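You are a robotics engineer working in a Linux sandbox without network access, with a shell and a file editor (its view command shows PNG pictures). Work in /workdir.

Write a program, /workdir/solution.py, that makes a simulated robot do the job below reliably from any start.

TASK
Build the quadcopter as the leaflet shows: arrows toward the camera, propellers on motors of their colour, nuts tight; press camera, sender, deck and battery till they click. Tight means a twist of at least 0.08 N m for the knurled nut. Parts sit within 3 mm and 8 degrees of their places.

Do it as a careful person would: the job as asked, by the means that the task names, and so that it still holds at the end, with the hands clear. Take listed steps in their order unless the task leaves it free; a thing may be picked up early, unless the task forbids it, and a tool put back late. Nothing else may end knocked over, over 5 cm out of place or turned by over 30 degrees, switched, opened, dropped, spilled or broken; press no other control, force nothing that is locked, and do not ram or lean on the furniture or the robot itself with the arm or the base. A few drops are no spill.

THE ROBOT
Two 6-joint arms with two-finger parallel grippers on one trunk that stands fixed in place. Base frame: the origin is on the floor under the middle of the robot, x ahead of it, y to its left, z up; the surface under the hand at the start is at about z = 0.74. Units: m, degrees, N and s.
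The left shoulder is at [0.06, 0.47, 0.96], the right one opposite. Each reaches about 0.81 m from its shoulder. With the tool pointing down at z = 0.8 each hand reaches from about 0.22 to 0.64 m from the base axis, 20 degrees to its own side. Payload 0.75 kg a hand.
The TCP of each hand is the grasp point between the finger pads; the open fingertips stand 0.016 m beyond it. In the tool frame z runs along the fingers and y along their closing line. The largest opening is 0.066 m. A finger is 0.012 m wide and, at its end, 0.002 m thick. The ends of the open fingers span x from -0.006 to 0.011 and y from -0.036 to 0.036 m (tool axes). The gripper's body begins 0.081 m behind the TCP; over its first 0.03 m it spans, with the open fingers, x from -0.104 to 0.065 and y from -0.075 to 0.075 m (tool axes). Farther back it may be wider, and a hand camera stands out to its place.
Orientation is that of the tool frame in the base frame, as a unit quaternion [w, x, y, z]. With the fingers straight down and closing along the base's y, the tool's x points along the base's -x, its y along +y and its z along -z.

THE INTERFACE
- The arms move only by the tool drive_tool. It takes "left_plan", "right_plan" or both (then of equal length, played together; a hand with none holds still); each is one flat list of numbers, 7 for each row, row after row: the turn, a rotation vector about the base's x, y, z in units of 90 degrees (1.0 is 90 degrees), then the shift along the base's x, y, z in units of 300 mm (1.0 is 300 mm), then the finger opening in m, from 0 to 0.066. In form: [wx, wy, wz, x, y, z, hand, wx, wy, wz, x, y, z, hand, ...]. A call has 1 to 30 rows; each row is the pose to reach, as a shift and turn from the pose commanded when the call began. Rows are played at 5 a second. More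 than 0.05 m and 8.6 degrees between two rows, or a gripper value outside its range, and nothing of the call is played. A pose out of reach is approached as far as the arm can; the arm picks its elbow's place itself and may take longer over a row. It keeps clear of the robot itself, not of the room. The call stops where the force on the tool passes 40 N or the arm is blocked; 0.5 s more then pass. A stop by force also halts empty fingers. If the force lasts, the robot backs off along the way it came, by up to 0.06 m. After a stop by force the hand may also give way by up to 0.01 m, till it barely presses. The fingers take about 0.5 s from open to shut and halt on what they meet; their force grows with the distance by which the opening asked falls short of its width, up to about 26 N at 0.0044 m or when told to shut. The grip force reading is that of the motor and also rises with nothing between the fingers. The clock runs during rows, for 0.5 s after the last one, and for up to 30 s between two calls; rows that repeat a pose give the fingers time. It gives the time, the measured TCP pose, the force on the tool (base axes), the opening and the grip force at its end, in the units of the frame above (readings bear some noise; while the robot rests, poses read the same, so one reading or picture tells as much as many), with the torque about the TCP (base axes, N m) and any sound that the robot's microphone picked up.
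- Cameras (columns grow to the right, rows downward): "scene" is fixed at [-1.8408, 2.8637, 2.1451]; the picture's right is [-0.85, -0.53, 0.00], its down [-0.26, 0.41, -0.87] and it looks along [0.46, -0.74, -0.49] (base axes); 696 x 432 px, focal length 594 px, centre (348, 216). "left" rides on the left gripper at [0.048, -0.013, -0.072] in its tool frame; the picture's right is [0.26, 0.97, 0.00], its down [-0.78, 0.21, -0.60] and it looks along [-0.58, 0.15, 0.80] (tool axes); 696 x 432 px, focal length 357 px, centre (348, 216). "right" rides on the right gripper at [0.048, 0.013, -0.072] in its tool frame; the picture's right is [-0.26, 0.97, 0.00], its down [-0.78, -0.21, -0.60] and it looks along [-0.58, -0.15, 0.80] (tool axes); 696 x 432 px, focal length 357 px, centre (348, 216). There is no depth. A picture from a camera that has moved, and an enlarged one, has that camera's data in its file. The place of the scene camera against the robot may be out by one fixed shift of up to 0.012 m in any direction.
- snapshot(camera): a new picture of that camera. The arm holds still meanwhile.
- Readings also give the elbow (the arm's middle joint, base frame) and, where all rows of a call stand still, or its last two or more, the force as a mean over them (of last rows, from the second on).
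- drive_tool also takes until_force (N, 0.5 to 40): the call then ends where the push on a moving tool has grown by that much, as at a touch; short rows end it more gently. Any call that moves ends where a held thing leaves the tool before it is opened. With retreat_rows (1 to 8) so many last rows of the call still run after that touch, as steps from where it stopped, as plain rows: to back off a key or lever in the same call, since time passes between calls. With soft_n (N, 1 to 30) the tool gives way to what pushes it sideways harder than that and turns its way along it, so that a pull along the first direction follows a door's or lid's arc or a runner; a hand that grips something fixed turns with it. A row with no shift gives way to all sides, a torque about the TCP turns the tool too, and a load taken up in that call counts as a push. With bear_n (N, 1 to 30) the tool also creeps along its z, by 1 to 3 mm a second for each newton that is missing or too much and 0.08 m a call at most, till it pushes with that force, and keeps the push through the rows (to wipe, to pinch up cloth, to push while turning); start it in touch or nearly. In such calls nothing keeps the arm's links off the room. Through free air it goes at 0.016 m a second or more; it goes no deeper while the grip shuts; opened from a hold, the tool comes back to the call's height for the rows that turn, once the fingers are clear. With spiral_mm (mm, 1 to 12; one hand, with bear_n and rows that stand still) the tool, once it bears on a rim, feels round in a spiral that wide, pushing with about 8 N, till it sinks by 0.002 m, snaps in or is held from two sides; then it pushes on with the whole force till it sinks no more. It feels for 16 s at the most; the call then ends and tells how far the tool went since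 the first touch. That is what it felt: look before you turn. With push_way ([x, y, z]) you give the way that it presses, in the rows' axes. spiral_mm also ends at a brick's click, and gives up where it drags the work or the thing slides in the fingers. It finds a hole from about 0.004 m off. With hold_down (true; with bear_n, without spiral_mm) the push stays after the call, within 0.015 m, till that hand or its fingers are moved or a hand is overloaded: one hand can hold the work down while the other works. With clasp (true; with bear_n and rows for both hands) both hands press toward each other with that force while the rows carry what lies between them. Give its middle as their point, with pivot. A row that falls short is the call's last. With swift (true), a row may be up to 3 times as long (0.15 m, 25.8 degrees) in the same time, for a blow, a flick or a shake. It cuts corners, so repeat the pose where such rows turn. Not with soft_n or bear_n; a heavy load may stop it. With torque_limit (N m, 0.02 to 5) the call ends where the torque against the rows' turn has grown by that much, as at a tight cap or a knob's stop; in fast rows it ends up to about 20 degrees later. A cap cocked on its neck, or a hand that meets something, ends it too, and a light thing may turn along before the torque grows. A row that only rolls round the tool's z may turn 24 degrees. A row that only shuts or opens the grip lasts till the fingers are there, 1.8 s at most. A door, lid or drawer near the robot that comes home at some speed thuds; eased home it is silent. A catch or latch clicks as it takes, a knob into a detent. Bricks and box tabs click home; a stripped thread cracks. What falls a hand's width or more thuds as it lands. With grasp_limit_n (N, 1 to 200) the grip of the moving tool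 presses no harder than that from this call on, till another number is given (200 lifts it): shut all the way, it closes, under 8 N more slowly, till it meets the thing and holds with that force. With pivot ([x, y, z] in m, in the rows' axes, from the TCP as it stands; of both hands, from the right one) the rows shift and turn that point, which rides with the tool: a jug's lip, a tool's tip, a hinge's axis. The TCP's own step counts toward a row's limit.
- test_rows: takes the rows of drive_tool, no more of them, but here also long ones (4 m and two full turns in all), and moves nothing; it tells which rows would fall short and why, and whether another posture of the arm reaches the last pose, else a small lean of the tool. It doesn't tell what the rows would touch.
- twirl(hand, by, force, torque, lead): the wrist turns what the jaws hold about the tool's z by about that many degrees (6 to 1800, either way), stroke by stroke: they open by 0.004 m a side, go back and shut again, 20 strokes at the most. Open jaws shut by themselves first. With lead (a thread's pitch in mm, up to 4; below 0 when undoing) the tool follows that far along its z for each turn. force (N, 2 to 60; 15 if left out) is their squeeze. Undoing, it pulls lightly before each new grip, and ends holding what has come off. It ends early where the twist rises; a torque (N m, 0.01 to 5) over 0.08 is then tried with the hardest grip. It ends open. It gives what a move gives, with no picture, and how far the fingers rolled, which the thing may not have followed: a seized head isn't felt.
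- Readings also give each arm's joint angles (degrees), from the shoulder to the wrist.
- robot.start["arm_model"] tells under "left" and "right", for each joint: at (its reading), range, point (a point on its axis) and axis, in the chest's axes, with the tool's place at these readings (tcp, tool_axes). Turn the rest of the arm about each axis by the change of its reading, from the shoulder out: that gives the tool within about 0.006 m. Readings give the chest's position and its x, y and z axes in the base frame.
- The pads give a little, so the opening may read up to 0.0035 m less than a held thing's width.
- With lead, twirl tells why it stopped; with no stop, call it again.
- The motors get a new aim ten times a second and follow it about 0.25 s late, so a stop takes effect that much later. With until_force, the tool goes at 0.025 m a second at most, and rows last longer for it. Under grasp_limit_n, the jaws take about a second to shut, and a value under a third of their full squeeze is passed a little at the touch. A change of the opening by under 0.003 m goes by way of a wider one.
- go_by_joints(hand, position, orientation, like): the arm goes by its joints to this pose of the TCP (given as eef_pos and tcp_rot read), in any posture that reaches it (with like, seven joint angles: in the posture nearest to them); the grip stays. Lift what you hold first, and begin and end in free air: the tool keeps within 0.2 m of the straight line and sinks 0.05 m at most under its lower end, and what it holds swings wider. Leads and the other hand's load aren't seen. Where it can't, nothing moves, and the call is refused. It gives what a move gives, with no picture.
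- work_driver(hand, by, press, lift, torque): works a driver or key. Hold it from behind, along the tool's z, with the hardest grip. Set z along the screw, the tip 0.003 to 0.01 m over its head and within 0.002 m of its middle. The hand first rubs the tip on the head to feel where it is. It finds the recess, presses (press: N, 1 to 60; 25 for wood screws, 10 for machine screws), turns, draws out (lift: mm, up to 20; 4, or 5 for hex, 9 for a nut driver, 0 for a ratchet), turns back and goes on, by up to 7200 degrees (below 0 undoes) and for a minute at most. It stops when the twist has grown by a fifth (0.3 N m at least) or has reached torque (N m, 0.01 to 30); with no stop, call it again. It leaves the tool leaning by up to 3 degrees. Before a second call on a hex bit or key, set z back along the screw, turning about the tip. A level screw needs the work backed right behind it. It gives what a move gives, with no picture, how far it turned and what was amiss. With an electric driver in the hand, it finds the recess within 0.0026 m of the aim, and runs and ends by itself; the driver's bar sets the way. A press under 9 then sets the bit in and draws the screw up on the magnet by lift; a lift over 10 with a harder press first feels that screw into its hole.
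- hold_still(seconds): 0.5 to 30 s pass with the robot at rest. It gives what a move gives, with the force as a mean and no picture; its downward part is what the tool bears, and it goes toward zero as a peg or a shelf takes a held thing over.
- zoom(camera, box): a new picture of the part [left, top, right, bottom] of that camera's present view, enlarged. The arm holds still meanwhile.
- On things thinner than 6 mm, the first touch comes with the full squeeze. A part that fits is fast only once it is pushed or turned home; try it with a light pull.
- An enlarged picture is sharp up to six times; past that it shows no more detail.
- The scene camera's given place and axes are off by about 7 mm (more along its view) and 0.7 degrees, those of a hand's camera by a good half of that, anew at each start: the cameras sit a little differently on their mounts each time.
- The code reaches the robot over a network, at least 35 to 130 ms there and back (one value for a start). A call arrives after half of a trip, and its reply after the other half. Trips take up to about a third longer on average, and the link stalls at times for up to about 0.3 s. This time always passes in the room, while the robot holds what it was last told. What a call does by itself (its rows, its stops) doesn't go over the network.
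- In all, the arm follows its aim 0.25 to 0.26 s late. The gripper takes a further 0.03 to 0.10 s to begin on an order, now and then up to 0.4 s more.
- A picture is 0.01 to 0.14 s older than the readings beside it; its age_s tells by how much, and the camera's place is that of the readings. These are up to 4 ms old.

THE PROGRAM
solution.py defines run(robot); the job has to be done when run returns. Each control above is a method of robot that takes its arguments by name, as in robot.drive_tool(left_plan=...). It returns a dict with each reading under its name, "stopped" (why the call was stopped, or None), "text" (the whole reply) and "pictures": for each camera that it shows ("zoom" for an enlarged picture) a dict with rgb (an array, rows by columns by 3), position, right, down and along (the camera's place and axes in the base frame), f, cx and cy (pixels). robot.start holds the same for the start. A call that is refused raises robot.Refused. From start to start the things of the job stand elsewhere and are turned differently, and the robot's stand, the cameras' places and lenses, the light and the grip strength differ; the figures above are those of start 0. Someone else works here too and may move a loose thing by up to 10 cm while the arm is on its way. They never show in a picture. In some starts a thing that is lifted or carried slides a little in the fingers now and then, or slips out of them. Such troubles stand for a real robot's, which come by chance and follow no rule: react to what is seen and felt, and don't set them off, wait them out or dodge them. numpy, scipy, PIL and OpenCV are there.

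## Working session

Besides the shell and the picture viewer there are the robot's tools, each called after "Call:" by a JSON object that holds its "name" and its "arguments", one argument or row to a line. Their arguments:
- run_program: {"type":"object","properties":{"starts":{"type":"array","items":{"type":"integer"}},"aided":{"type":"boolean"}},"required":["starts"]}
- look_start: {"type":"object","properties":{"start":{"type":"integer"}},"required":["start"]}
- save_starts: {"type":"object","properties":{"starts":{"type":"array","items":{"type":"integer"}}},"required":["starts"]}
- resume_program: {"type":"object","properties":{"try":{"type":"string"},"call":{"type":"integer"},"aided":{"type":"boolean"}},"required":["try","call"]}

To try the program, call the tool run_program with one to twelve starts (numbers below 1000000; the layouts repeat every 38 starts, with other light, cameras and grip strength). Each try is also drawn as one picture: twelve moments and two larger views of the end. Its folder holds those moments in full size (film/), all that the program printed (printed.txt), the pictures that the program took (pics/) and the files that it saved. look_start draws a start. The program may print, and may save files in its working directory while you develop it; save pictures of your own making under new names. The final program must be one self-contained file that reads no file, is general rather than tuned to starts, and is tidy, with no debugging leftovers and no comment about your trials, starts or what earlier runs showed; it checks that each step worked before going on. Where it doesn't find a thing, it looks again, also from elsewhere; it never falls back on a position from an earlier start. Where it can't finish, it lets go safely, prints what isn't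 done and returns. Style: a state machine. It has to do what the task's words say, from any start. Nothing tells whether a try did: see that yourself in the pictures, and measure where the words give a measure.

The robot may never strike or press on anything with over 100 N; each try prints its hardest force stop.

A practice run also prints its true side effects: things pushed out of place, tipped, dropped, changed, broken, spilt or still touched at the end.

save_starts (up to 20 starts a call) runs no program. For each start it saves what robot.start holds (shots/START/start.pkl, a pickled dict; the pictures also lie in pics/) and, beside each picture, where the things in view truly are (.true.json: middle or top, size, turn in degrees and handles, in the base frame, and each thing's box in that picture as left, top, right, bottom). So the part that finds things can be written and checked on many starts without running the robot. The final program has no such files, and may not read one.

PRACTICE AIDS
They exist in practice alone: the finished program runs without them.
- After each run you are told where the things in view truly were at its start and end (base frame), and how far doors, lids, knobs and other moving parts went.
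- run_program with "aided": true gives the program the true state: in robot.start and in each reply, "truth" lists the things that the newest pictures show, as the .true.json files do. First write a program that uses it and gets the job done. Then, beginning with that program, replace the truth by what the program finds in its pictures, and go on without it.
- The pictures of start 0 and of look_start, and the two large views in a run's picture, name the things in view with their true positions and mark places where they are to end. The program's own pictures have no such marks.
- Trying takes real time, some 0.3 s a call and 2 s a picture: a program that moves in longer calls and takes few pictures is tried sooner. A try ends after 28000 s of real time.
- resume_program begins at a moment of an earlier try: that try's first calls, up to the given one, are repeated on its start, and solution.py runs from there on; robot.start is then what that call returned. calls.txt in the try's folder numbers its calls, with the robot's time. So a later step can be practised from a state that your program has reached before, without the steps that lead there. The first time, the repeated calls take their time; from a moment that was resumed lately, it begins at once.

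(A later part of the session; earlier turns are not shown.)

View /tmp/m.png

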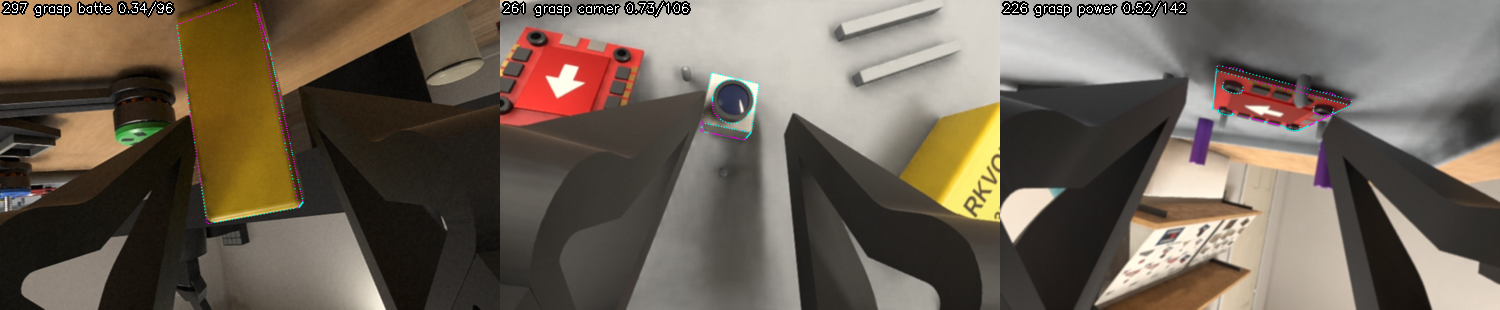

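```bash
cd /workdir; wc -l dev/src/*.py
```

```text
(no output)
```

```bash
cd /workdir/dev; cat src/a_geom.py src/b_solids.py src/c_shapes.py
```

```text
cat: src/a_geom.py: No such file or directory
cat: src/b_solids.py: No such file or directory
cat: src/c_shapes.py: No such file or directory
```

```bash
cd /workdir; ls; ls dev | head -80; cat dev/build.py; wc -l src/*.py
```

```text
cache
dev
old
pics
runs
shots
solution.py
src
start0
__pycache__
brief.sh
build.py
core.py
dbg.py
dv.py
ed.py
exp.py
exp_survey.py
fs.py
harness.py
kin.py
lay.py
mf.py
models.py
mont.py
multi.py
parts.py
rec.py
rp.py
sm.py
t_a.py
t_band.py
t_bat.py
t_det.py
t_det_sum.py
t_grip.py
t_map.py
t_miss.py
t_nut.py
t_plan.py
t_rank.py
t_show.py
t_small.py
t_thr.py
t_why.py
tr.py
import glob,sys,os
src='\n\n'.join(open(f).read() for f in sorted(glob.glob('/workdir/src/*.py')))
open('/workdir/dev/core.py','w').write(src)
if len(sys.argv)>1:
    extra='' if sys.argv[1]=='final' else ''.join('\n\n'+(open(a).read() if a.endswith('.py') else a) for a in sys.argv[1:])
    open('/workdir/solution.py','w').write(src+extra)
   189 src/a_geom.py
   150 src/b_solids.py
   287 src/c_shapes.py
   255 src/d_vision.py
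   154 src/e_arm.py
   175 src/f_find.py
    34 src/g_calib.py
   240 src/h_room.py
   290 src/i_plan.py
   101 src/j_hand.py
   473 src/k_job.py
  2348 total
```

```bash
cd /workdir; cat src/a_geom.py src/b_solids.py
```

```text
"""Builds the quadcopter of the leaflet with two soft arms and their hand cameras.

Lengths are in mm and poses are 4 x 4 matrices in the base frame. Every part has its origin in
the middle of its underside, z up and its front toward -y.
"""
import enum
import functools
import itertools
from collections import namedtuple

import cv2
import numpy as np
from scipy.spatial import ConvexHull, cKDTree
from scipy.spatial.transform import Rotation

cv2.setNumThreads(1)

# ---------------------------------------------------------------------------- geometry

TABLE = 740.0
UP = np.array([0.0, 0.0, 1.0])


def unit(v):
    v = np.asarray(v, float)
    return v / (np.linalg.norm(v, axis=-1, keepdims=True) + 1e-12)


def norm(v):
    return float(np.linalg.norm(v))


def turn(vector):
    """The rotation matrix of a rotation vector in degrees."""
    return cv2.Rodrigues(np.radians(np.asarray(vector, float)))[0]


def turn_vector(R):
    return np.degrees(Rotation.from_matrix(R).as_rotvec())


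def rx(angle):
    return turn([angle, 0, 0])


def ry(angle):
    return turn([0, angle, 0])


def rz(angle):
    return turn([0, 0, angle])


def pose(p=(0, 0, 0), R=None):
    T = np.eye(4)
    T[:3, 3] = p
    if R is not None:
        T[:3, :3] = R
    return T


def inv(T):
    return pose(-T[:3, :3].T @ T[:3, 3], T[:3, :3].T)


def apply(T, points):
    return np.asarray(points, float) @ T[:3, :3].T + T[:3, 3]


def apply_all(poses, points):
    return points @ poses[:, :3, :3].transpose(0, 2, 1) + poses[:, None, :3, 3]


def raised(T, height):
    return T + pose(height * UP) - np.eye(4)


def shifted(T, shift):
    return pose(T[:3, 3] + shift, T[:3, :3])


def nudged(T, step):
    """T turned about its own origin by step[:3] and shifted by step[3:], in base axes."""
    return pose(T[:3, 3] + step[3:], turn(step[:3]) @ T[:3, :3])


def difference(A, B):
    """The step that nudges B into A."""
    return np.r_[turn_vector(A[:3, :3] @ B[:3, :3].T), A[:3, 3] - B[:3, 3]]


def yaw_of(T):
    return float(np.degrees(np.arctan2(T[1, 0] - T[0, 1], T[0, 0] + T[1, 1])))


def tilt_of(T):
    return float(np.degrees(np.arccos(np.clip(T[2, 2], -1, 1))))


def on_table(T):
    return pose([T[0, 3], T[1, 3], TABLE], rz(yaw_of(T)))


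def wrapped(angle):
    return (angle + 180.0) % 360.0 - 180.0


def swing(a, b):
    """The least rotation that takes direction a to direction b."""
    a, b = unit(a), unit(b)
    axis = np.cross(a, b)
    return turn(unit(axis) * np.degrees(np.arctan2(norm(axis), a @ b)))


def spread(tilt, yaw, side, height):
    """The covariance of a pose, from standard deviations in base axes."""
    return np.diag(np.square([tilt, tilt, yaw, side, side, height], dtype=float))


# ---------------------------------------------------------------------------- kinematics

HANDS = ('left', 'right')
SIDE = {'left': 1.0, 'right': -1.0}
SHOULDER = {'left': np.array([60.0, 470.0, 960.0]), 'right': np.array([60.0, -470.0, 960.0])}
JOINT_SIGN = {'left': np.array([-1.0, 1, 1, -1, 1, -1]), 'right': np.ones(6)}
JOINT_LOW = np.array([-169.0, -98, 20, -80, 20, -169])
JOINT_HIGH = np.array([169.0, 68.3, 172, 80, 120, 169])
JOINT_AXES = np.eye(3)[[2, 1, 1, 2, 1, 2]]
LINKS = np.array([[0, 0, 0], [59.5, 0, 300], [0, 0, 200], [0, 0, 100], [0, 0, 104.7], [0, 0, 95]])


def link_poses(hand, q):
    """The pose of each link at its joint, and last that of the tool."""
    p, R, poses = SHOULDER[hand], np.eye(3), []
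    for axis, angle, link in zip(JOINT_AXES, q, LINKS):
        R = R @ turn(axis * angle)
        poses.append(pose(p, R))
        p = p + R @ link
    return poses + [pose(p, R)]


def forward(hand, q):
    return link_poses(hand, q)[-1]


def inverse(hand, T):
    """Elbow-up joint angles for one tool pose or a stack of them; NaN where out of reach."""
    R = T[..., :3, :3]
    w = T[..., :3, 3] - 199.7 * R[..., 2] - SHOULDER[hand]
    upper, fore, crank = np.hypot(59.5, 300), 300.0, np.arctan2(59.5, 300)
    out = np.hypot(w[..., 0], w[..., 1])
    cosine = (out ** 2 + w[..., 2] ** 2 - upper ** 2 - fore ** 2) / (2 * upper * fore)
    bend = np.arccos(np.where(np.abs(cosine) <= 1, cosine, np.nan))
    q1 = np.arctan2(w[..., 1], w[..., 0])
    q2 = (np.arctan2(out, w[..., 2]) - crank
          - np.arctan2(fore * np.sin(bend), upper + fore * np.cos(bend)))
    q3 = bend + crank
    c1, s1, c, s = np.cos(q1), np.sin(q1), np.cos(q2 + q3), np.sin(q2 + q3)
    forearm = np.stack([np.stack([c1 * c, s1 * c, -s], -1), np.stack([-s1, c1, 0 * s], -1),
                        np.stack([c1 * s, s1 * s, c], -1)], -2)
    M = forearm @ R
    q4 = np.arctan2(M[..., 1, 2], M[..., 0, 2])
    q5 = np.arccos(np.clip(M[..., 2, 2], -1, 1))
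    q6 = np.arctan2(M[..., 2, 1], -M[..., 2, 0])
    return np.degrees(np.stack([q1, q2, q3, q4, q5, q6], -1))


def nominal_mount(hand):
    """The camera's pose in the tool frame."""
    return pose([48.3, -12.9 * SIDE[hand], -73.0], rz(165 * SIDE[hand]) @ ry(36.7) @ rz(-90))


def jacobian(hand, q, point):
    """The turn of the tool and the shift of a point that rides with it, per degree of each joint."""
    links = np.array(link_poses(hand, q)[:6])
    axes = np.einsum('nij,nj->ni', links[:, :3, :3], JOINT_AXES)
    return np.c_[axes, np.radians(np.cross(axes, point - links[:, :3, 3]))].T


def slack(hand, q):
    """How far each joint sags under gravity, and how far friction keeps it behind its aim."""
    links = np.array(link_poses(hand, q))
    joints = links[:, :3, 3]
    middles = np.r_[(joints[:5] + joints[1:6]) / 2, joints[5:6]]
    weights = 9.81e-3 * np.array([0, 0.8, 0.35, 0.4, 0.15, 0.8])
    load = np.array([links[i, :3, :3] @ JOINT_AXES[i]
                     @ np.cross(UP, weights[i:] @ (middles[i:] - joints[i])) for i in range(6)])
    return (load * [0, 0.141, 0.107, 0.7, 0.3, 0],
            np.array([0.1, 0.33 + 0.064 * load[1], 0.44, 0.17, 0.22, 0.22]))
# ---------------------------------------------------------------------------- solids

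(ANY, HOLE, METAL, DARK, GREY, WHITE, RED, ORANGE, YELLOW, GREEN, BLUE, PURPLE,
 ANODISED, WOOD) = range(14)


class Hull:
    """A convex solid. Its edges are sampled as (point, tangent, two face normals)."""

    def __init__(self, corners, material, traced=True):
        self.corners = np.asarray(corners, float)
        self.material, self.traced = material, traced
        hull = ConvexHull(self.corners)
        _, first, face = np.unique(hull.equations.round(5) + 0.0, axis=0, return_index=True,
                                   return_inverse=True)
        self.normals, self.offsets = hull.equations[first, :3], -hull.equations[first, 3]
        edges = {}
        for i, (triangle, others) in enumerate(zip(hull.simplices, hull.neighbors)):
            for k, j in enumerate(others):
                if hull.equations[i, :3] @ hull.equations[j, :3] < 0.9999:
                    edges[tuple(sorted(np.delete(triangle, k)))] = face[i], face[j]
        rows = []
        for (a, b), (f, g) in sorted(edges.items()):
            a, b = self.corners[a], self.corners[b]
            count = int(norm(b - a) / 1.0 + 0.37)
            rows += [[a + (b - a) * (k + 0.5) / count, unit(b - a), self.normals[f],
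                      self.normals[g]] for k in range(count)]
        self.samples = np.array(rows).reshape(-1, 4, 3)

    def edges(self, eye):
        return self.samples

    def hit(self, eye, rays):
        """Depth and surface normal where each ray enters."""
        slope = rays @ self.normals.T
        depth = (self.offsets - self.normals @ eye) / np.where(slope == 0, 1e-12, slope)
        entry = np.where(slope < 0, depth, -np.inf)
        near, far = entry.max(1), np.where(slope >= 0, depth, np.inf).min(1)
        return np.where((near < far) & (far > 0), near, np.inf), self.normals[entry.argmax(1)]

    def distance(self, points):
        return (points @ self.normals.T - self.offsets).max(1)


class Round:
    """A cylinder along the z axis of its pose."""

    def __init__(self, T, radius, height, material, traced=True):
        self.T, self.back, self.radius, self.height = T, inv(T), radius, height
        self.material, self.traced = material, traced
        angle = np.linspace(0, 2 * np.pi, max(20, int(6.3 * radius + 0.37)), endpoint=False)
        out = np.c_[np.cos(angle), np.sin(angle), 0 * angle] @ T[:3, :3].T
        axis = np.broadcast_to(T[:3, 2], out.shape)
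        self.samples = np.concatenate([
            np.stack([T[:3, 3] + radius * out + z * axis, np.cross(axis, out), out, way * axis], 1)
            for z, way in ((height, 1), (0, -1))])
        self.corners = self.samples[:, 0]

    def edges(self, eye):
        x, y, _ = apply(self.back, eye)
        half = np.arccos(min(1.0, self.radius / (np.hypot(x, y) + 1e-9)))
        count = int(self.height + 0.37)
        rows = [self.samples]
        for angle in np.arctan2(y, x) + np.array([-half, half]):
            foot = apply(self.T, [self.radius * np.cos(angle), self.radius * np.sin(angle), 0])
            P = foot + np.outer((np.arange(count) + 0.5) * self.height / max(count, 1),
                                self.T[:3, 2])
            rows.append(np.stack([P, P * 0 + self.T[:3, 2], unit(eye - P), unit(P - eye)], 1))
        return np.concatenate(rows)

    def hit(self, eye, rays):
        e, d = apply(self.back, eye), rays @ self.T[:3, :3] + 1e-12
        a, b = d[:, 0] ** 2 + d[:, 1] ** 2, d[:, :2] @ e[:2]
        square = b * b - a * (e[:2] @ e[:2] - self.radius ** 2)
        root = np.sqrt(np.maximum(square, 0))
        lids = np.sort([-e[2] / d[:, 2], (self.height - e[2]) / d[:, 2]], axis=0)
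        near, far = np.maximum((-b - root) / a, lids[0]), np.minimum((-b + root) / a, lids[1])
        normal = np.where((near > lids[0])[:, None],
                          (e + near[:, None] * d) * [1, 1, 0] / self.radius,
                          -np.sign(d[:, 2:]) * UP)
        return (np.where((square > 0) & (near < far) & (far > 0), near, np.inf),
                normal @ self.T[:3, :3].T)

    def distance(self, points):
        p = apply(self.back, points)
        return np.maximum(np.hypot(p[:, 0], p[:, 1]) - self.radius,
                          np.maximum(-p[:, 2], p[:, 2] - self.height))


def prism(outline, low, high, material, traced=True, T=np.eye(4)):
    return Hull(apply(T, [[x, y, z] for z in (low, high) for x, y in outline]), material, traced)


def box(x, y, half_x, half_y, low, high, material, traced=True, T=np.eye(4)):
    outline = [(x + i * half_x, y + j * half_y) for i, j in ((-1, -1), (1, -1), (1, 1), (-1, 1))]
    return prism(outline, low, high, material, traced, T)


def rod(x, y, radius, low, high, material, traced=True, T=np.eye(4)):
    return Round(T @ pose([x, y, low]), radius, high - low, material, traced)


def hole(x, y, radius, z):
    return rod(x, y, radius, z - 0.02, z + 0.02, HOLE)


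def arrow(tip, neck, tail, head, stem, z):
    return [prism([(0, tip), (head, neck), (-head, neck)], z - 0.5, z + 0.02, WHITE),
            box(0, (neck + tail) / 2, stem, (tail - neck) / 2, z - 0.5, z + 0.02, WHITE)]


class Shape:
    """A rigid set of solids."""

    def __init__(self, solids):
        self.solids = solids
        self.corners = np.concatenate([s.corners for s in solids])
        self.middle = (self.corners.min(0) + self.corners.max(0)) / 2
        self.radius = np.linalg.norm(self.corners - self.middle, axis=1).max()
        self.middles = np.array([(s.corners.min(0) + s.corners.max(0)) / 2 for s in solids])
        self.radii = np.array([np.linalg.norm(s.corners - m, axis=1).max() + 0.1
                               for s, m in zip(solids, self.middles)])

    def points(self):
        """Points along the edges, some millimetres apart."""
        points = np.concatenate([self.corners] + [s.samples[:, 0] for s in self.solids])
        points = points[np.argsort(points[:, 2], kind='stable')]
        return points[np.unique(points // 7, axis=0, return_index=True)[1]]

    def edges(self, eye):
        """All edge samples, and the solid that each belongs to."""
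        parts = [(s.edges(eye), i) for i, s in enumerate(self.solids) if s.traced]
        return (np.concatenate([e for e, _ in parts]),
                np.concatenate([np.full(len(e), i) for e, i in parts]))

    def cast(self, T, eye, rays):
        """Depth, solid, material and normal of the first hit of each ray, with the shape at T."""
        eye, rays = apply(inv(T), eye), rays @ T[:3, :3]
        depth, solid = np.full(len(rays), np.inf), np.full(len(rays), -1)
        normal = np.zeros((len(rays), 3))
        toward = self.middles - eye
        near = (toward ** 2).sum(1) - (unit(rays) @ toward.T) ** 2 < self.radii ** 2
        for i in np.flatnonzero(near.any(0)):
            which = np.flatnonzero(near[:, i])
            d, n = self.solids[i].hit(eye, rays[which])
            nearer = d < depth[which]
            which = which[nearer]
            depth[which], solid[which], normal[which] = d[nearer], i, n[nearer]
        return depth, solid, np.array([s.material for s in self.solids] + [ANY])[solid], normal
```

```bash
cd /workdir; cat src/c_shapes.py
```

```text
# ---------------------------------------------------------------------------- the gripper

OPEN = 66.0
TIP = np.array([3.5, 0.0, 16.0])


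def finger_solids(width, grow=0.0, length=48.0, traced=False):
    """The tapered ends of the two fingers and their roots, in the tool frame."""
    def section(back, bulge=0.0):
        return [[x, width / 2 + y, TIP[2] - back + (grow if back == 0 else 0)]
                for x in (-1.5 - 0.355 * back - grow, 8.5 + 0.204 * back + bulge + grow)
                for y in (0.098 * back - grow, min(1.55 + 0.435 * back, 25.5) + grow)]

    end = np.array(section(0) + section(length))
    root = np.array(section(47) + section(56, 9.5) + section(66, 10) + section(80))
    return [Hull(corners * [1, side, 1], DARK, traced and corners is end)
            for corners in (end, root) for side in (-1, 1)]


def rectangle(x0, x1, y0, y1, z, spacing):
    xs, ys = (np.linspace(a, b, 2 + int(abs(b - a) / spacing)) for a, b in ((x0, x1), (y0, y1)))
    return [(x, y, z) for x in xs for y in ys if x in xs[[0, -1]] or y in ys[[0, -1]]]


@functools.lru_cache(None)
def gripper_points(shut, opened):
    """Points round the fingertips as they move between two openings, and round the rest."""
    def fingers(backs, spacing):
        return [point for back in backs for side in (-1, 1) for point in rectangle(
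            -1.5 - 0.355 * back, 8.5 + 0.204 * back + 10 * (back > 47),
            side * (shut / 2 + 0.098 * back), side * (opened / 2 + min(1.55 + 0.435 * back, 25.5)),
            TIP[2] - back, spacing)]

    rail, camera = [(-32, 20, 77, -72), (-36, 26, 77, -98)], [(30, 60, 24, -70), (40, 68, 24, -82)]
    block = [(-104, -60, 26, -95), (-114, -60, 26, -125), (-50, 45, 45, -160), (-55, 55, 55, -220)]
    body = [point for x0, x1, y, z in rail + camera + block for point in rectangle(x0, x1, -y, y, z, 14)]
    return np.array(fingers((0, 4, 9, 15), 3.5)), np.array(fingers((22, 30, 40, 52, 66, 80), 9) + body)


# ---------------------------------------------------------------------------- the kit

CORNERS = ((-1, -1), (1, -1), (1, 1), (-1, 1))
PLATE, MOTOR_TOP = 11.0, 30.0
STACK_PINS = [(15.25 * i, 15.25 * j) for i, j in CORNERS]
DECK_PINS = [(17.0 * i, 46.0 * j) for i, j in CORNERS]
MOTORS = [(82.0 * i, 82.0 * j) for i, j in CORNERS]
MOTOR_COLOURS = (BLUE, GREEN, BLUE, GREEN)


def fence(y, half_x, half_y, wall, low, high, material):
    return [solid for i in (-1, 1) for solid in (
        box(i * (half_x + wall / 2), y, wall / 2, half_y, low, high, material),
        box(0, y + i * (half_y + wall / 2), half_x + wall, wall / 2, low, high, material))]


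def carbon(outline, low, high, T=np.eye(4)):
    """A carbon plate: its sides mirror the table, so only its top face is traced."""
    return [prism(outline, high - 0.1, high, DARK, T=T),
            prism(outline, low, high - 0.1, METAL, False, T)]


def frame_solids(colours):
    half = [(15, -77), (23.9, -52), (23.9, 52), (16, 76)]
    solids = carbon(half + [(-x, y) for x, y in half], 6, PLATE)
    for (x, y), colour in zip(MOTORS, colours):
        solids += carbon([(20, 6.9), (20, -6.9), (105, -6.9), (105, 6.9)], 6, 10.8,
                         pose(R=rz(np.degrees(np.arctan2(y, x)))))
        solids += [rod(x, y, 7, 0, 6, METAL, False),
                   rod(x, y, 15.3, 10.7, 10.8, DARK), rod(x, y, 15.3, 6, 10.7, METAL, False),
                   rod(x, y, 13.9, 10.8, 26.4, METAL, False), rod(x, y, 13.9, 26.4, 28.9, colour),
                   rod(x, y, 13, 28.4, MOTOR_TOP, colour), rod(x, y, 2.4, MOTOR_TOP, 46, METAL)]
        solids += [box(9, 0, 2.47, 2.08, 29.6, MOTOR_TOP + 0.02, DARK,
                       T=pose([x, y, 0], rz(60 * k))) for k in range(6)]
    solids += [rod(x, y, 1.45, PLATE, 30.7, METAL) for x, y in STACK_PINS]
    solids += [rod(x, y, 1.95, PLATE, 44, METAL) for x, y in DECK_PINS]
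    solids += fence(-64, 9.95, 8.45, 2.4, PLATE, 14.8, ORANGE)
    solids += [box(11.55 * i, -64, 0.8, 7.9, 14.6, 18.8, ORANGE) for i in (-1, 1)]
    solids += fence(64, 12.45, 7.45, 2.1, PLATE, 15.9, GREY)
    return solids + arrow(-40.75, -33.9, -28.7, 5.5, 1.95, PLATE)


def grommets(material):
    return [solid for x, y in STACK_PINS
            for solid in (rod(x, y, 3.1, 0, 5.65, material), hole(x, y, 1.7, 5.65))]


def power_board_solids():
    solids = [box(0, 0, 21.95, 20.95, 1.9, 3.55, RED), box(0, 0, 11.55, 13.85, 3.55, 4.9, RED)]
    for i in (-1, 1):
        solids.append(box(5 * i, 18.1, 3.05, 2.65, 3.3, 3.65, METAL))
        solids += [box(17.5 * i, 7 * k, 2.3, 2.7, 3.3, 4.6, DARK) for k in (-1, 0, 1)]
    return solids + grommets(DARK) + arrow(-9.3, -0.87, 5.6, 6.7, 2.4, 4.9)


def flight_board_solids():
    return [box(0, 0, 18.95, 18.95, 1.95, 3.55, BLUE), box(15, 0, 2.3, 6.1, 3.55, 5.2, WHITE),
            box(0, 0, 5.05, 5.05, 3.55, 4.6, DARK, T=pose([0, 5, 0], rz(45))),
            box(-14.4, 0, 3, 4.2, 3.55, 5.8, METAL),
            *grommets(YELLOW), *arrow(-15.5, -8.4, -3, 5.7, 2.05, 3.55)]


def spacer_solids():
    return [box(0, 0, 19, 19, 0, 5, ORANGE), hole(0, 0, 10.9, 5),
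            *[hole(x, y, 1.92, 5) for x, y in STACK_PINS]]


def camera_solids():
    lens = pose([0, 0, 12.2], rx(90))
    return [box(0, 0, 9.45, 7.9, 0, 19.9, WHITE), rod(0, 0, 5.4, 7.9, 12.5, DARK, T=lens),
            rod(0, 0, 6.95, 12.5, 18.1, DARK, T=lens)]


def sender_solids():
    return [box(0, 0, 12, 6.9, 0, 14.3, METAL), rod(0, 0, 3, 14.3, 20, METAL, False),
            rod(0, 0, 1.5, 20, 35.1, DARK), rod(0, 0, 5.55, 35.1, 42.2, RED),
            rod(0, 0, 4.3, 41.7, 44.1, RED)]


def deck_solids():
    return [*carbon([(22 * i, 54 * j) for i, j in CORNERS], 0, 3),
            *fence(0, 17.9, 36.45, 3, 3, 12, ORANGE), *[hole(x, y, 2.7, 3) for x, y in DECK_PINS]]


def battery_solids():
    return [box(0, 0, 17.2, 35.7, 0.5, 29.6, YELLOW),
            *[box(0, y, 7.8, 0.5, 16.3, 24.6, DARK) for y in (-35.6, 35.6)]]


def propeller_solids(colour):
    pitch = 1 if colour == BLUE else -1
    stations = ((6, 3.2, 1.7), (12, 3.7, 2.5), (20, 5.65, 3.0), (30, 6.95, 2.8), (42, 6.9, 2.2),
                (54, 5.3, 1.35), (60, 3.75, 0.85), (63.3, 1.0, 0.1))
    cuts = [[[x, way * pitch * y, 4 + way * z + skin] for way in (-1, 1) for skin in (-0.2, 0.2)]
            for x, y, z in stations]
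    return [rod(0, 0, 6.85, 0, 7.9, colour), hole(0, 0, 2.47, 7.9),
            *[Hull(np.array(a + b) * [way, way, 1], colour)
              for way in (-1, 1) for a, b in zip(cuts, cuts[1:])]]


def standoff_solids():
    return [rod(0, 0, 4.77, 0, 28, ANODISED), hole(0, 0, 2.17, 28), hole(0, 0, 2.17, 0)]


def nut_solids():
    return [rod(0, 0, 8.32, 2, 12, METAL), rod(0, 0, 7.5, 0, 2, METAL),
            hole(0, 0, 2.43, 12), hole(0, 0, 2.43, 0)]


TRAY = np.array([130.0, 150.0])
RIM = Shape(fence(0, *TRAY - 3.2, 3.2, 0, 14, GREY) + [box(0, 0, *TRAY - 3, 0, 4, GREY, False)])
TRAY_OUTLINE = Shape([box(0, 0, *TRAY - 1.5, 2.4, 13.8, GREY)])
ELECTRONICS_RESTS = Shape([*[box(x, 54, 3, 30, 4, 11, GREY) for x in (-87, -63)],
                           *[box(70, y, 10, 10, 4, 11, GREY) for y in (-95, -25, 45)],
                           *[rod(x, y, 2, 4, 14, GREY) for x in (-90, -46) for y in (-100, -50)]])


Grasp = namedtuple('Grasp', 'T width cost')


def grasp_pose(yaw, pitch, height, aside=0.0):
    """The tool's pose on a part, leaning about the line along which it closes."""
    R = rz(yaw) @ ry(180 - pitch)
    lean = R[:, 2] * [1, 1, 0]
    return pose((height + 3 * norm(lean)) * UP + 1.2 * lean + aside * rz(yaw)[:, 0] - R @ TIP, R)


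class Kind:
    """What there is to know about one kind of part.

    mark: the colour that gives it away, where that is, and the size range of its patch.
    holds: (yaw of the tool, width, fingertip heights with the best first).
    asides: how far off its middle it may be held, away from the hand's camera, and at what cost.
    entry: how far above its seat it meets the first pin or wall.
    slides: from how far above its seat it slides home by itself or is pressed home.
    period: the turn after which it looks the same; reversible: so it does upside down.
    twins: the turns after which it only has the same outline.
    rests: the ways it can lie besides upright; lean: how far from level it tends to lie.
    ends: the ways to set it down so that it can be stood up next, or topples upright.
    quality: the least share of its edges that must show for it to count as found.
    """

    def __init__(self, name, solids, mark, holds, entry=0, slides=2.6, period=360, reversible=False,
                 twins=(), rests=(), ends=(), lean=0.5, clicks=False, quality=0.2, asides=((0, 0),)):
        self.name, self.shape, self.holds = name, Shape(solids), holds
        self.colour, self.mark, self.sizes = mark[0], np.array(mark[1], float), mark[2:]
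        self.entry, self.slides, self.period, self.twins = entry, slides, period, twins
        self.rests, self.ends = [np.eye(3), *rests], ends
        self.lean, self.clicks, self.quality = lean, clicks, quality
        self.height = self.shape.corners[:, 2].max()
        flips = [pose(), pose(self.height * UP, rx(180))][:1 + reversible]
        self.symmetries = np.array([pose(R=rz(yaw)) @ flip for flip in flips
                                    for yaw in range(0, 360, period or 15)])
        steepest = 90 if any(abs(R[2, 2]) < 0.5 for R in rests) else 45
        self.grasps = [Grasp(grasp_pose(yaw + flip, pitch, height, off), width, 1.5 * rank + cost)
                       for yaw, width, heights in holds for rank, height in enumerate(heights)
                       for flip in (0, 180)[:1 + (period == 360)]
                       for pitch in range(-steepest, steepest + 1, 5) for off, cost in asides]

    def rest(self, T):
        """The way of lying that is nearest to a pose."""
        return max(self.rests, key=lambda R: ((T @ self.symmetries)[:, 2, :3] @ R[2]).max())

    def turns(self, rest, step):
        """The different-looking ways to turn it on the table as it lies."""
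        full = (self.period or 1) if abs(rest[2, 2]) > 0.9 else 360
        return [rz(yaw) @ rest for yaw in range(0, full, step)]

    def tugs(self):
        """Crooked or far-off grasps that only serve to drag it nearer."""
        if self in FRAMES:
            holds = [(pose([x, y, 0]), yaw, 27.8, 19, 0) for x, y in MOTORS for yaw in range(0, 180, 15)]
        else:
            holds = [(pose(off * np.ptp(self.shape.corners @ rz(yaw)[:, 0]) * rz(yaw)[:, 0]), yaw + twist,
                      min(width + abs(twist) * (0.2 + width / 200), 53), heights[0], abs(twist) / 5)
                     for yaw, width, heights in self.holds for twist in (-35, -20, 0, 20, 35)
                     for off in (-0.27, 0, 0.27)]
        return [Grasp(pose(R=rz(quarter)) @ T @ grasp_pose(yaw + flip, pitch, height), width, cost)
                for T, yaw, width, height, cost in holds for flip in (0, 180)
                for quarter in (0, 90)[:1 + (self.period < 180)] for pitch in range(-45, 46, 5)]

    def turnovers(self, rest):
        """Grasps on its body, as it lies in one way, that serve to turn it on to an end."""
        body, grasps = self.shape.solids[0].corners, []
        for end, way, angle, depth in itertools.product(self.ends, (-1, 1), range(0, 53, 3), (1.5, 3)):
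            axis = unit(np.cross(rest[2], end[2]).round(6))
            along = -turn(angle * axis) @ rest[2]
            R = np.c_[way * np.cross(axis, along), way * axis, along]
            if 0 < np.ptp(body @ axis) < OPEN - 13:
                grasps.append(Grasp(pose(body.mean(0) + depth * along - R @ TIP, R),
                                    round(np.ptp(body @ axis), 1), 3 - depth))
        return grasps


FRAMES = [Kind('frame', frame_solids(colours), (ORANGE, (0, -64, 15), 12, 45), [(90, 47.8, (5,))])
          for colours in (MOTOR_COLOURS, MOTOR_COLOURS[::-1])]
TOPPLING = rx(79), rx(-79), ry(79), ry(-79)
POWER_BOARD = Kind('power board', power_board_solids(), (RED, (0, 0, 4), 30, 62),
                   [(90, 43.9, (-0.3,)), (0, 41.9, (-0.3,))], 21, 5.5, twins=(90, 180, 270),
                   rests=(rx(180),), ends=TOPPLING)
SPACER = Kind('spacer', spacer_solids(), (ORANGE, (0, 0, 3), 30, 60), [(0, 38, (1.5,))], 15.4, 5.5,
              period=90)
FLIGHT_BOARD = Kind('flight board', flight_board_solids(), (BLUE, (0, 0, 3), 25, 56),
                    [(90, 37.9, (-0.3,)), (0, 37.9, (-0.3,))], 10.4, 5.5, twins=(90, 180, 270),
                    rests=(rx(180),), ends=TOPPLING, quality=0.16)
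CAMERA = Kind('camera', camera_solids(), (WHITE, (0, 0, 10), 3, 24), [(90, 18.9, (12, 15.5))], 7.8,
              rests=(rx(-90), ry(90), ry(-90), ry(180)), ends=(rx(-90),), clicks=True, quality=0.33,
              asides=((0, 0), (-3, 1), (3, 1)))
SENDER = Kind('sender', sender_solids(), (RED, (0, 0, 40), 7, 24),
              [(90, 24, (8, 11)), (0, 13.8, (8, 11))], 4.9, period=180, rests=(rx(90), ry(90)),
              clicks=True, quality=0.33, asides=((0, 0), (-3, 1), (3, 1)))
STANDOFF = Kind('standoff', standoff_solids(), (PURPLE, (0, 0, 14), 7, 60),
                [(0, 9.6, (18, 22))], 35, 8, period=0, reversible=True, rests=(rx(90),))
DECK = Kind('deck', deck_solids(), (ORANGE, (0, 0, 8), 65, 105), [(90, 41.8, (6, 8.5))], 7,
            period=180, rests=(rx(180),), ends=TOPPLING[:1], lean=5, clicks=True,
            asides=((-20, 0), (0, 5), (22, 5)))
PROPELLERS = {colour: Kind(name + ' propeller', propeller_solids(colour),
                           (colour, (0, 0, 4), 105, 145), [(0, 13.7, (3,))], 17, 10, period=180)
              for name, colour in (('blue', BLUE), ('green', GREEN))}
NUT = Kind('nut', nut_solids(), (HOLE, (0, 0, 12), 1.5, 10), [(0, 16.6, (4, 7.5))], 4, period=0,
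           rests=(rx(90), rx(180)), ends=(rx(90),), quality=0.42)
BATTERY = Kind('battery', battery_solids(), (YELLOW, (0, 0, 18), 62, 115), [(90, 34.4, (16, 21))],
               9, period=180, rests=(rx(90), ry(90), ry(180)), ends=(rx(90),), lean=2, clicks=True,
               asides=((-12, 0), (0, 3), (10, 3)))
KIT = {BATTERY: 1, DECK: 1, POWER_BOARD: 1, SPACER: 1, FLIGHT_BOARD: 1, PROPELLERS[BLUE]: 2,
       PROPELLERS[GREEN]: 2, SENDER: 1, STANDOFF: 4, NUT: 4, CAMERA: 1}
NUT_LOOSE, NUT_TIGHT = 43.0, 38.0


class Step:
    """One part's place on the frame, the part that sits there, and whether it is fast."""

    def __init__(self, kind, x, y, z):
        self.kind, self.seat, self.part, self.done = kind, pose([x, y, z]), None, False


def motor_colours(frame):
    return MOTOR_COLOURS if frame is FRAMES[0] else MOTOR_COLOURS[::-1]


def leaflet(frame):
    """The steps in the leaflet's order."""
    colours = motor_colours(frame)
    return [Step(POWER_BOARD, 0, 0, PLATE), Step(SPACER, 0, 0, 16.6), Step(FLIGHT_BOARD, 0, 0, 21.6),
            Step(CAMERA, 0, -64, PLATE), Step(SENDER, 0, 64, PLATE),
            *[Step(STANDOFF, x, y, PLATE) for x, y in DECK_PINS], Step(DECK, 0, 0, 39),
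            *[Step(PROPELLERS[colour], x, y, MOTOR_TOP) for (x, y), colour in zip(MOTORS, colours)],
            *[Step(NUT, x, y, NUT_LOOSE) for x, y in MOTORS], Step(BATTERY, 0, 0, 42)]
```

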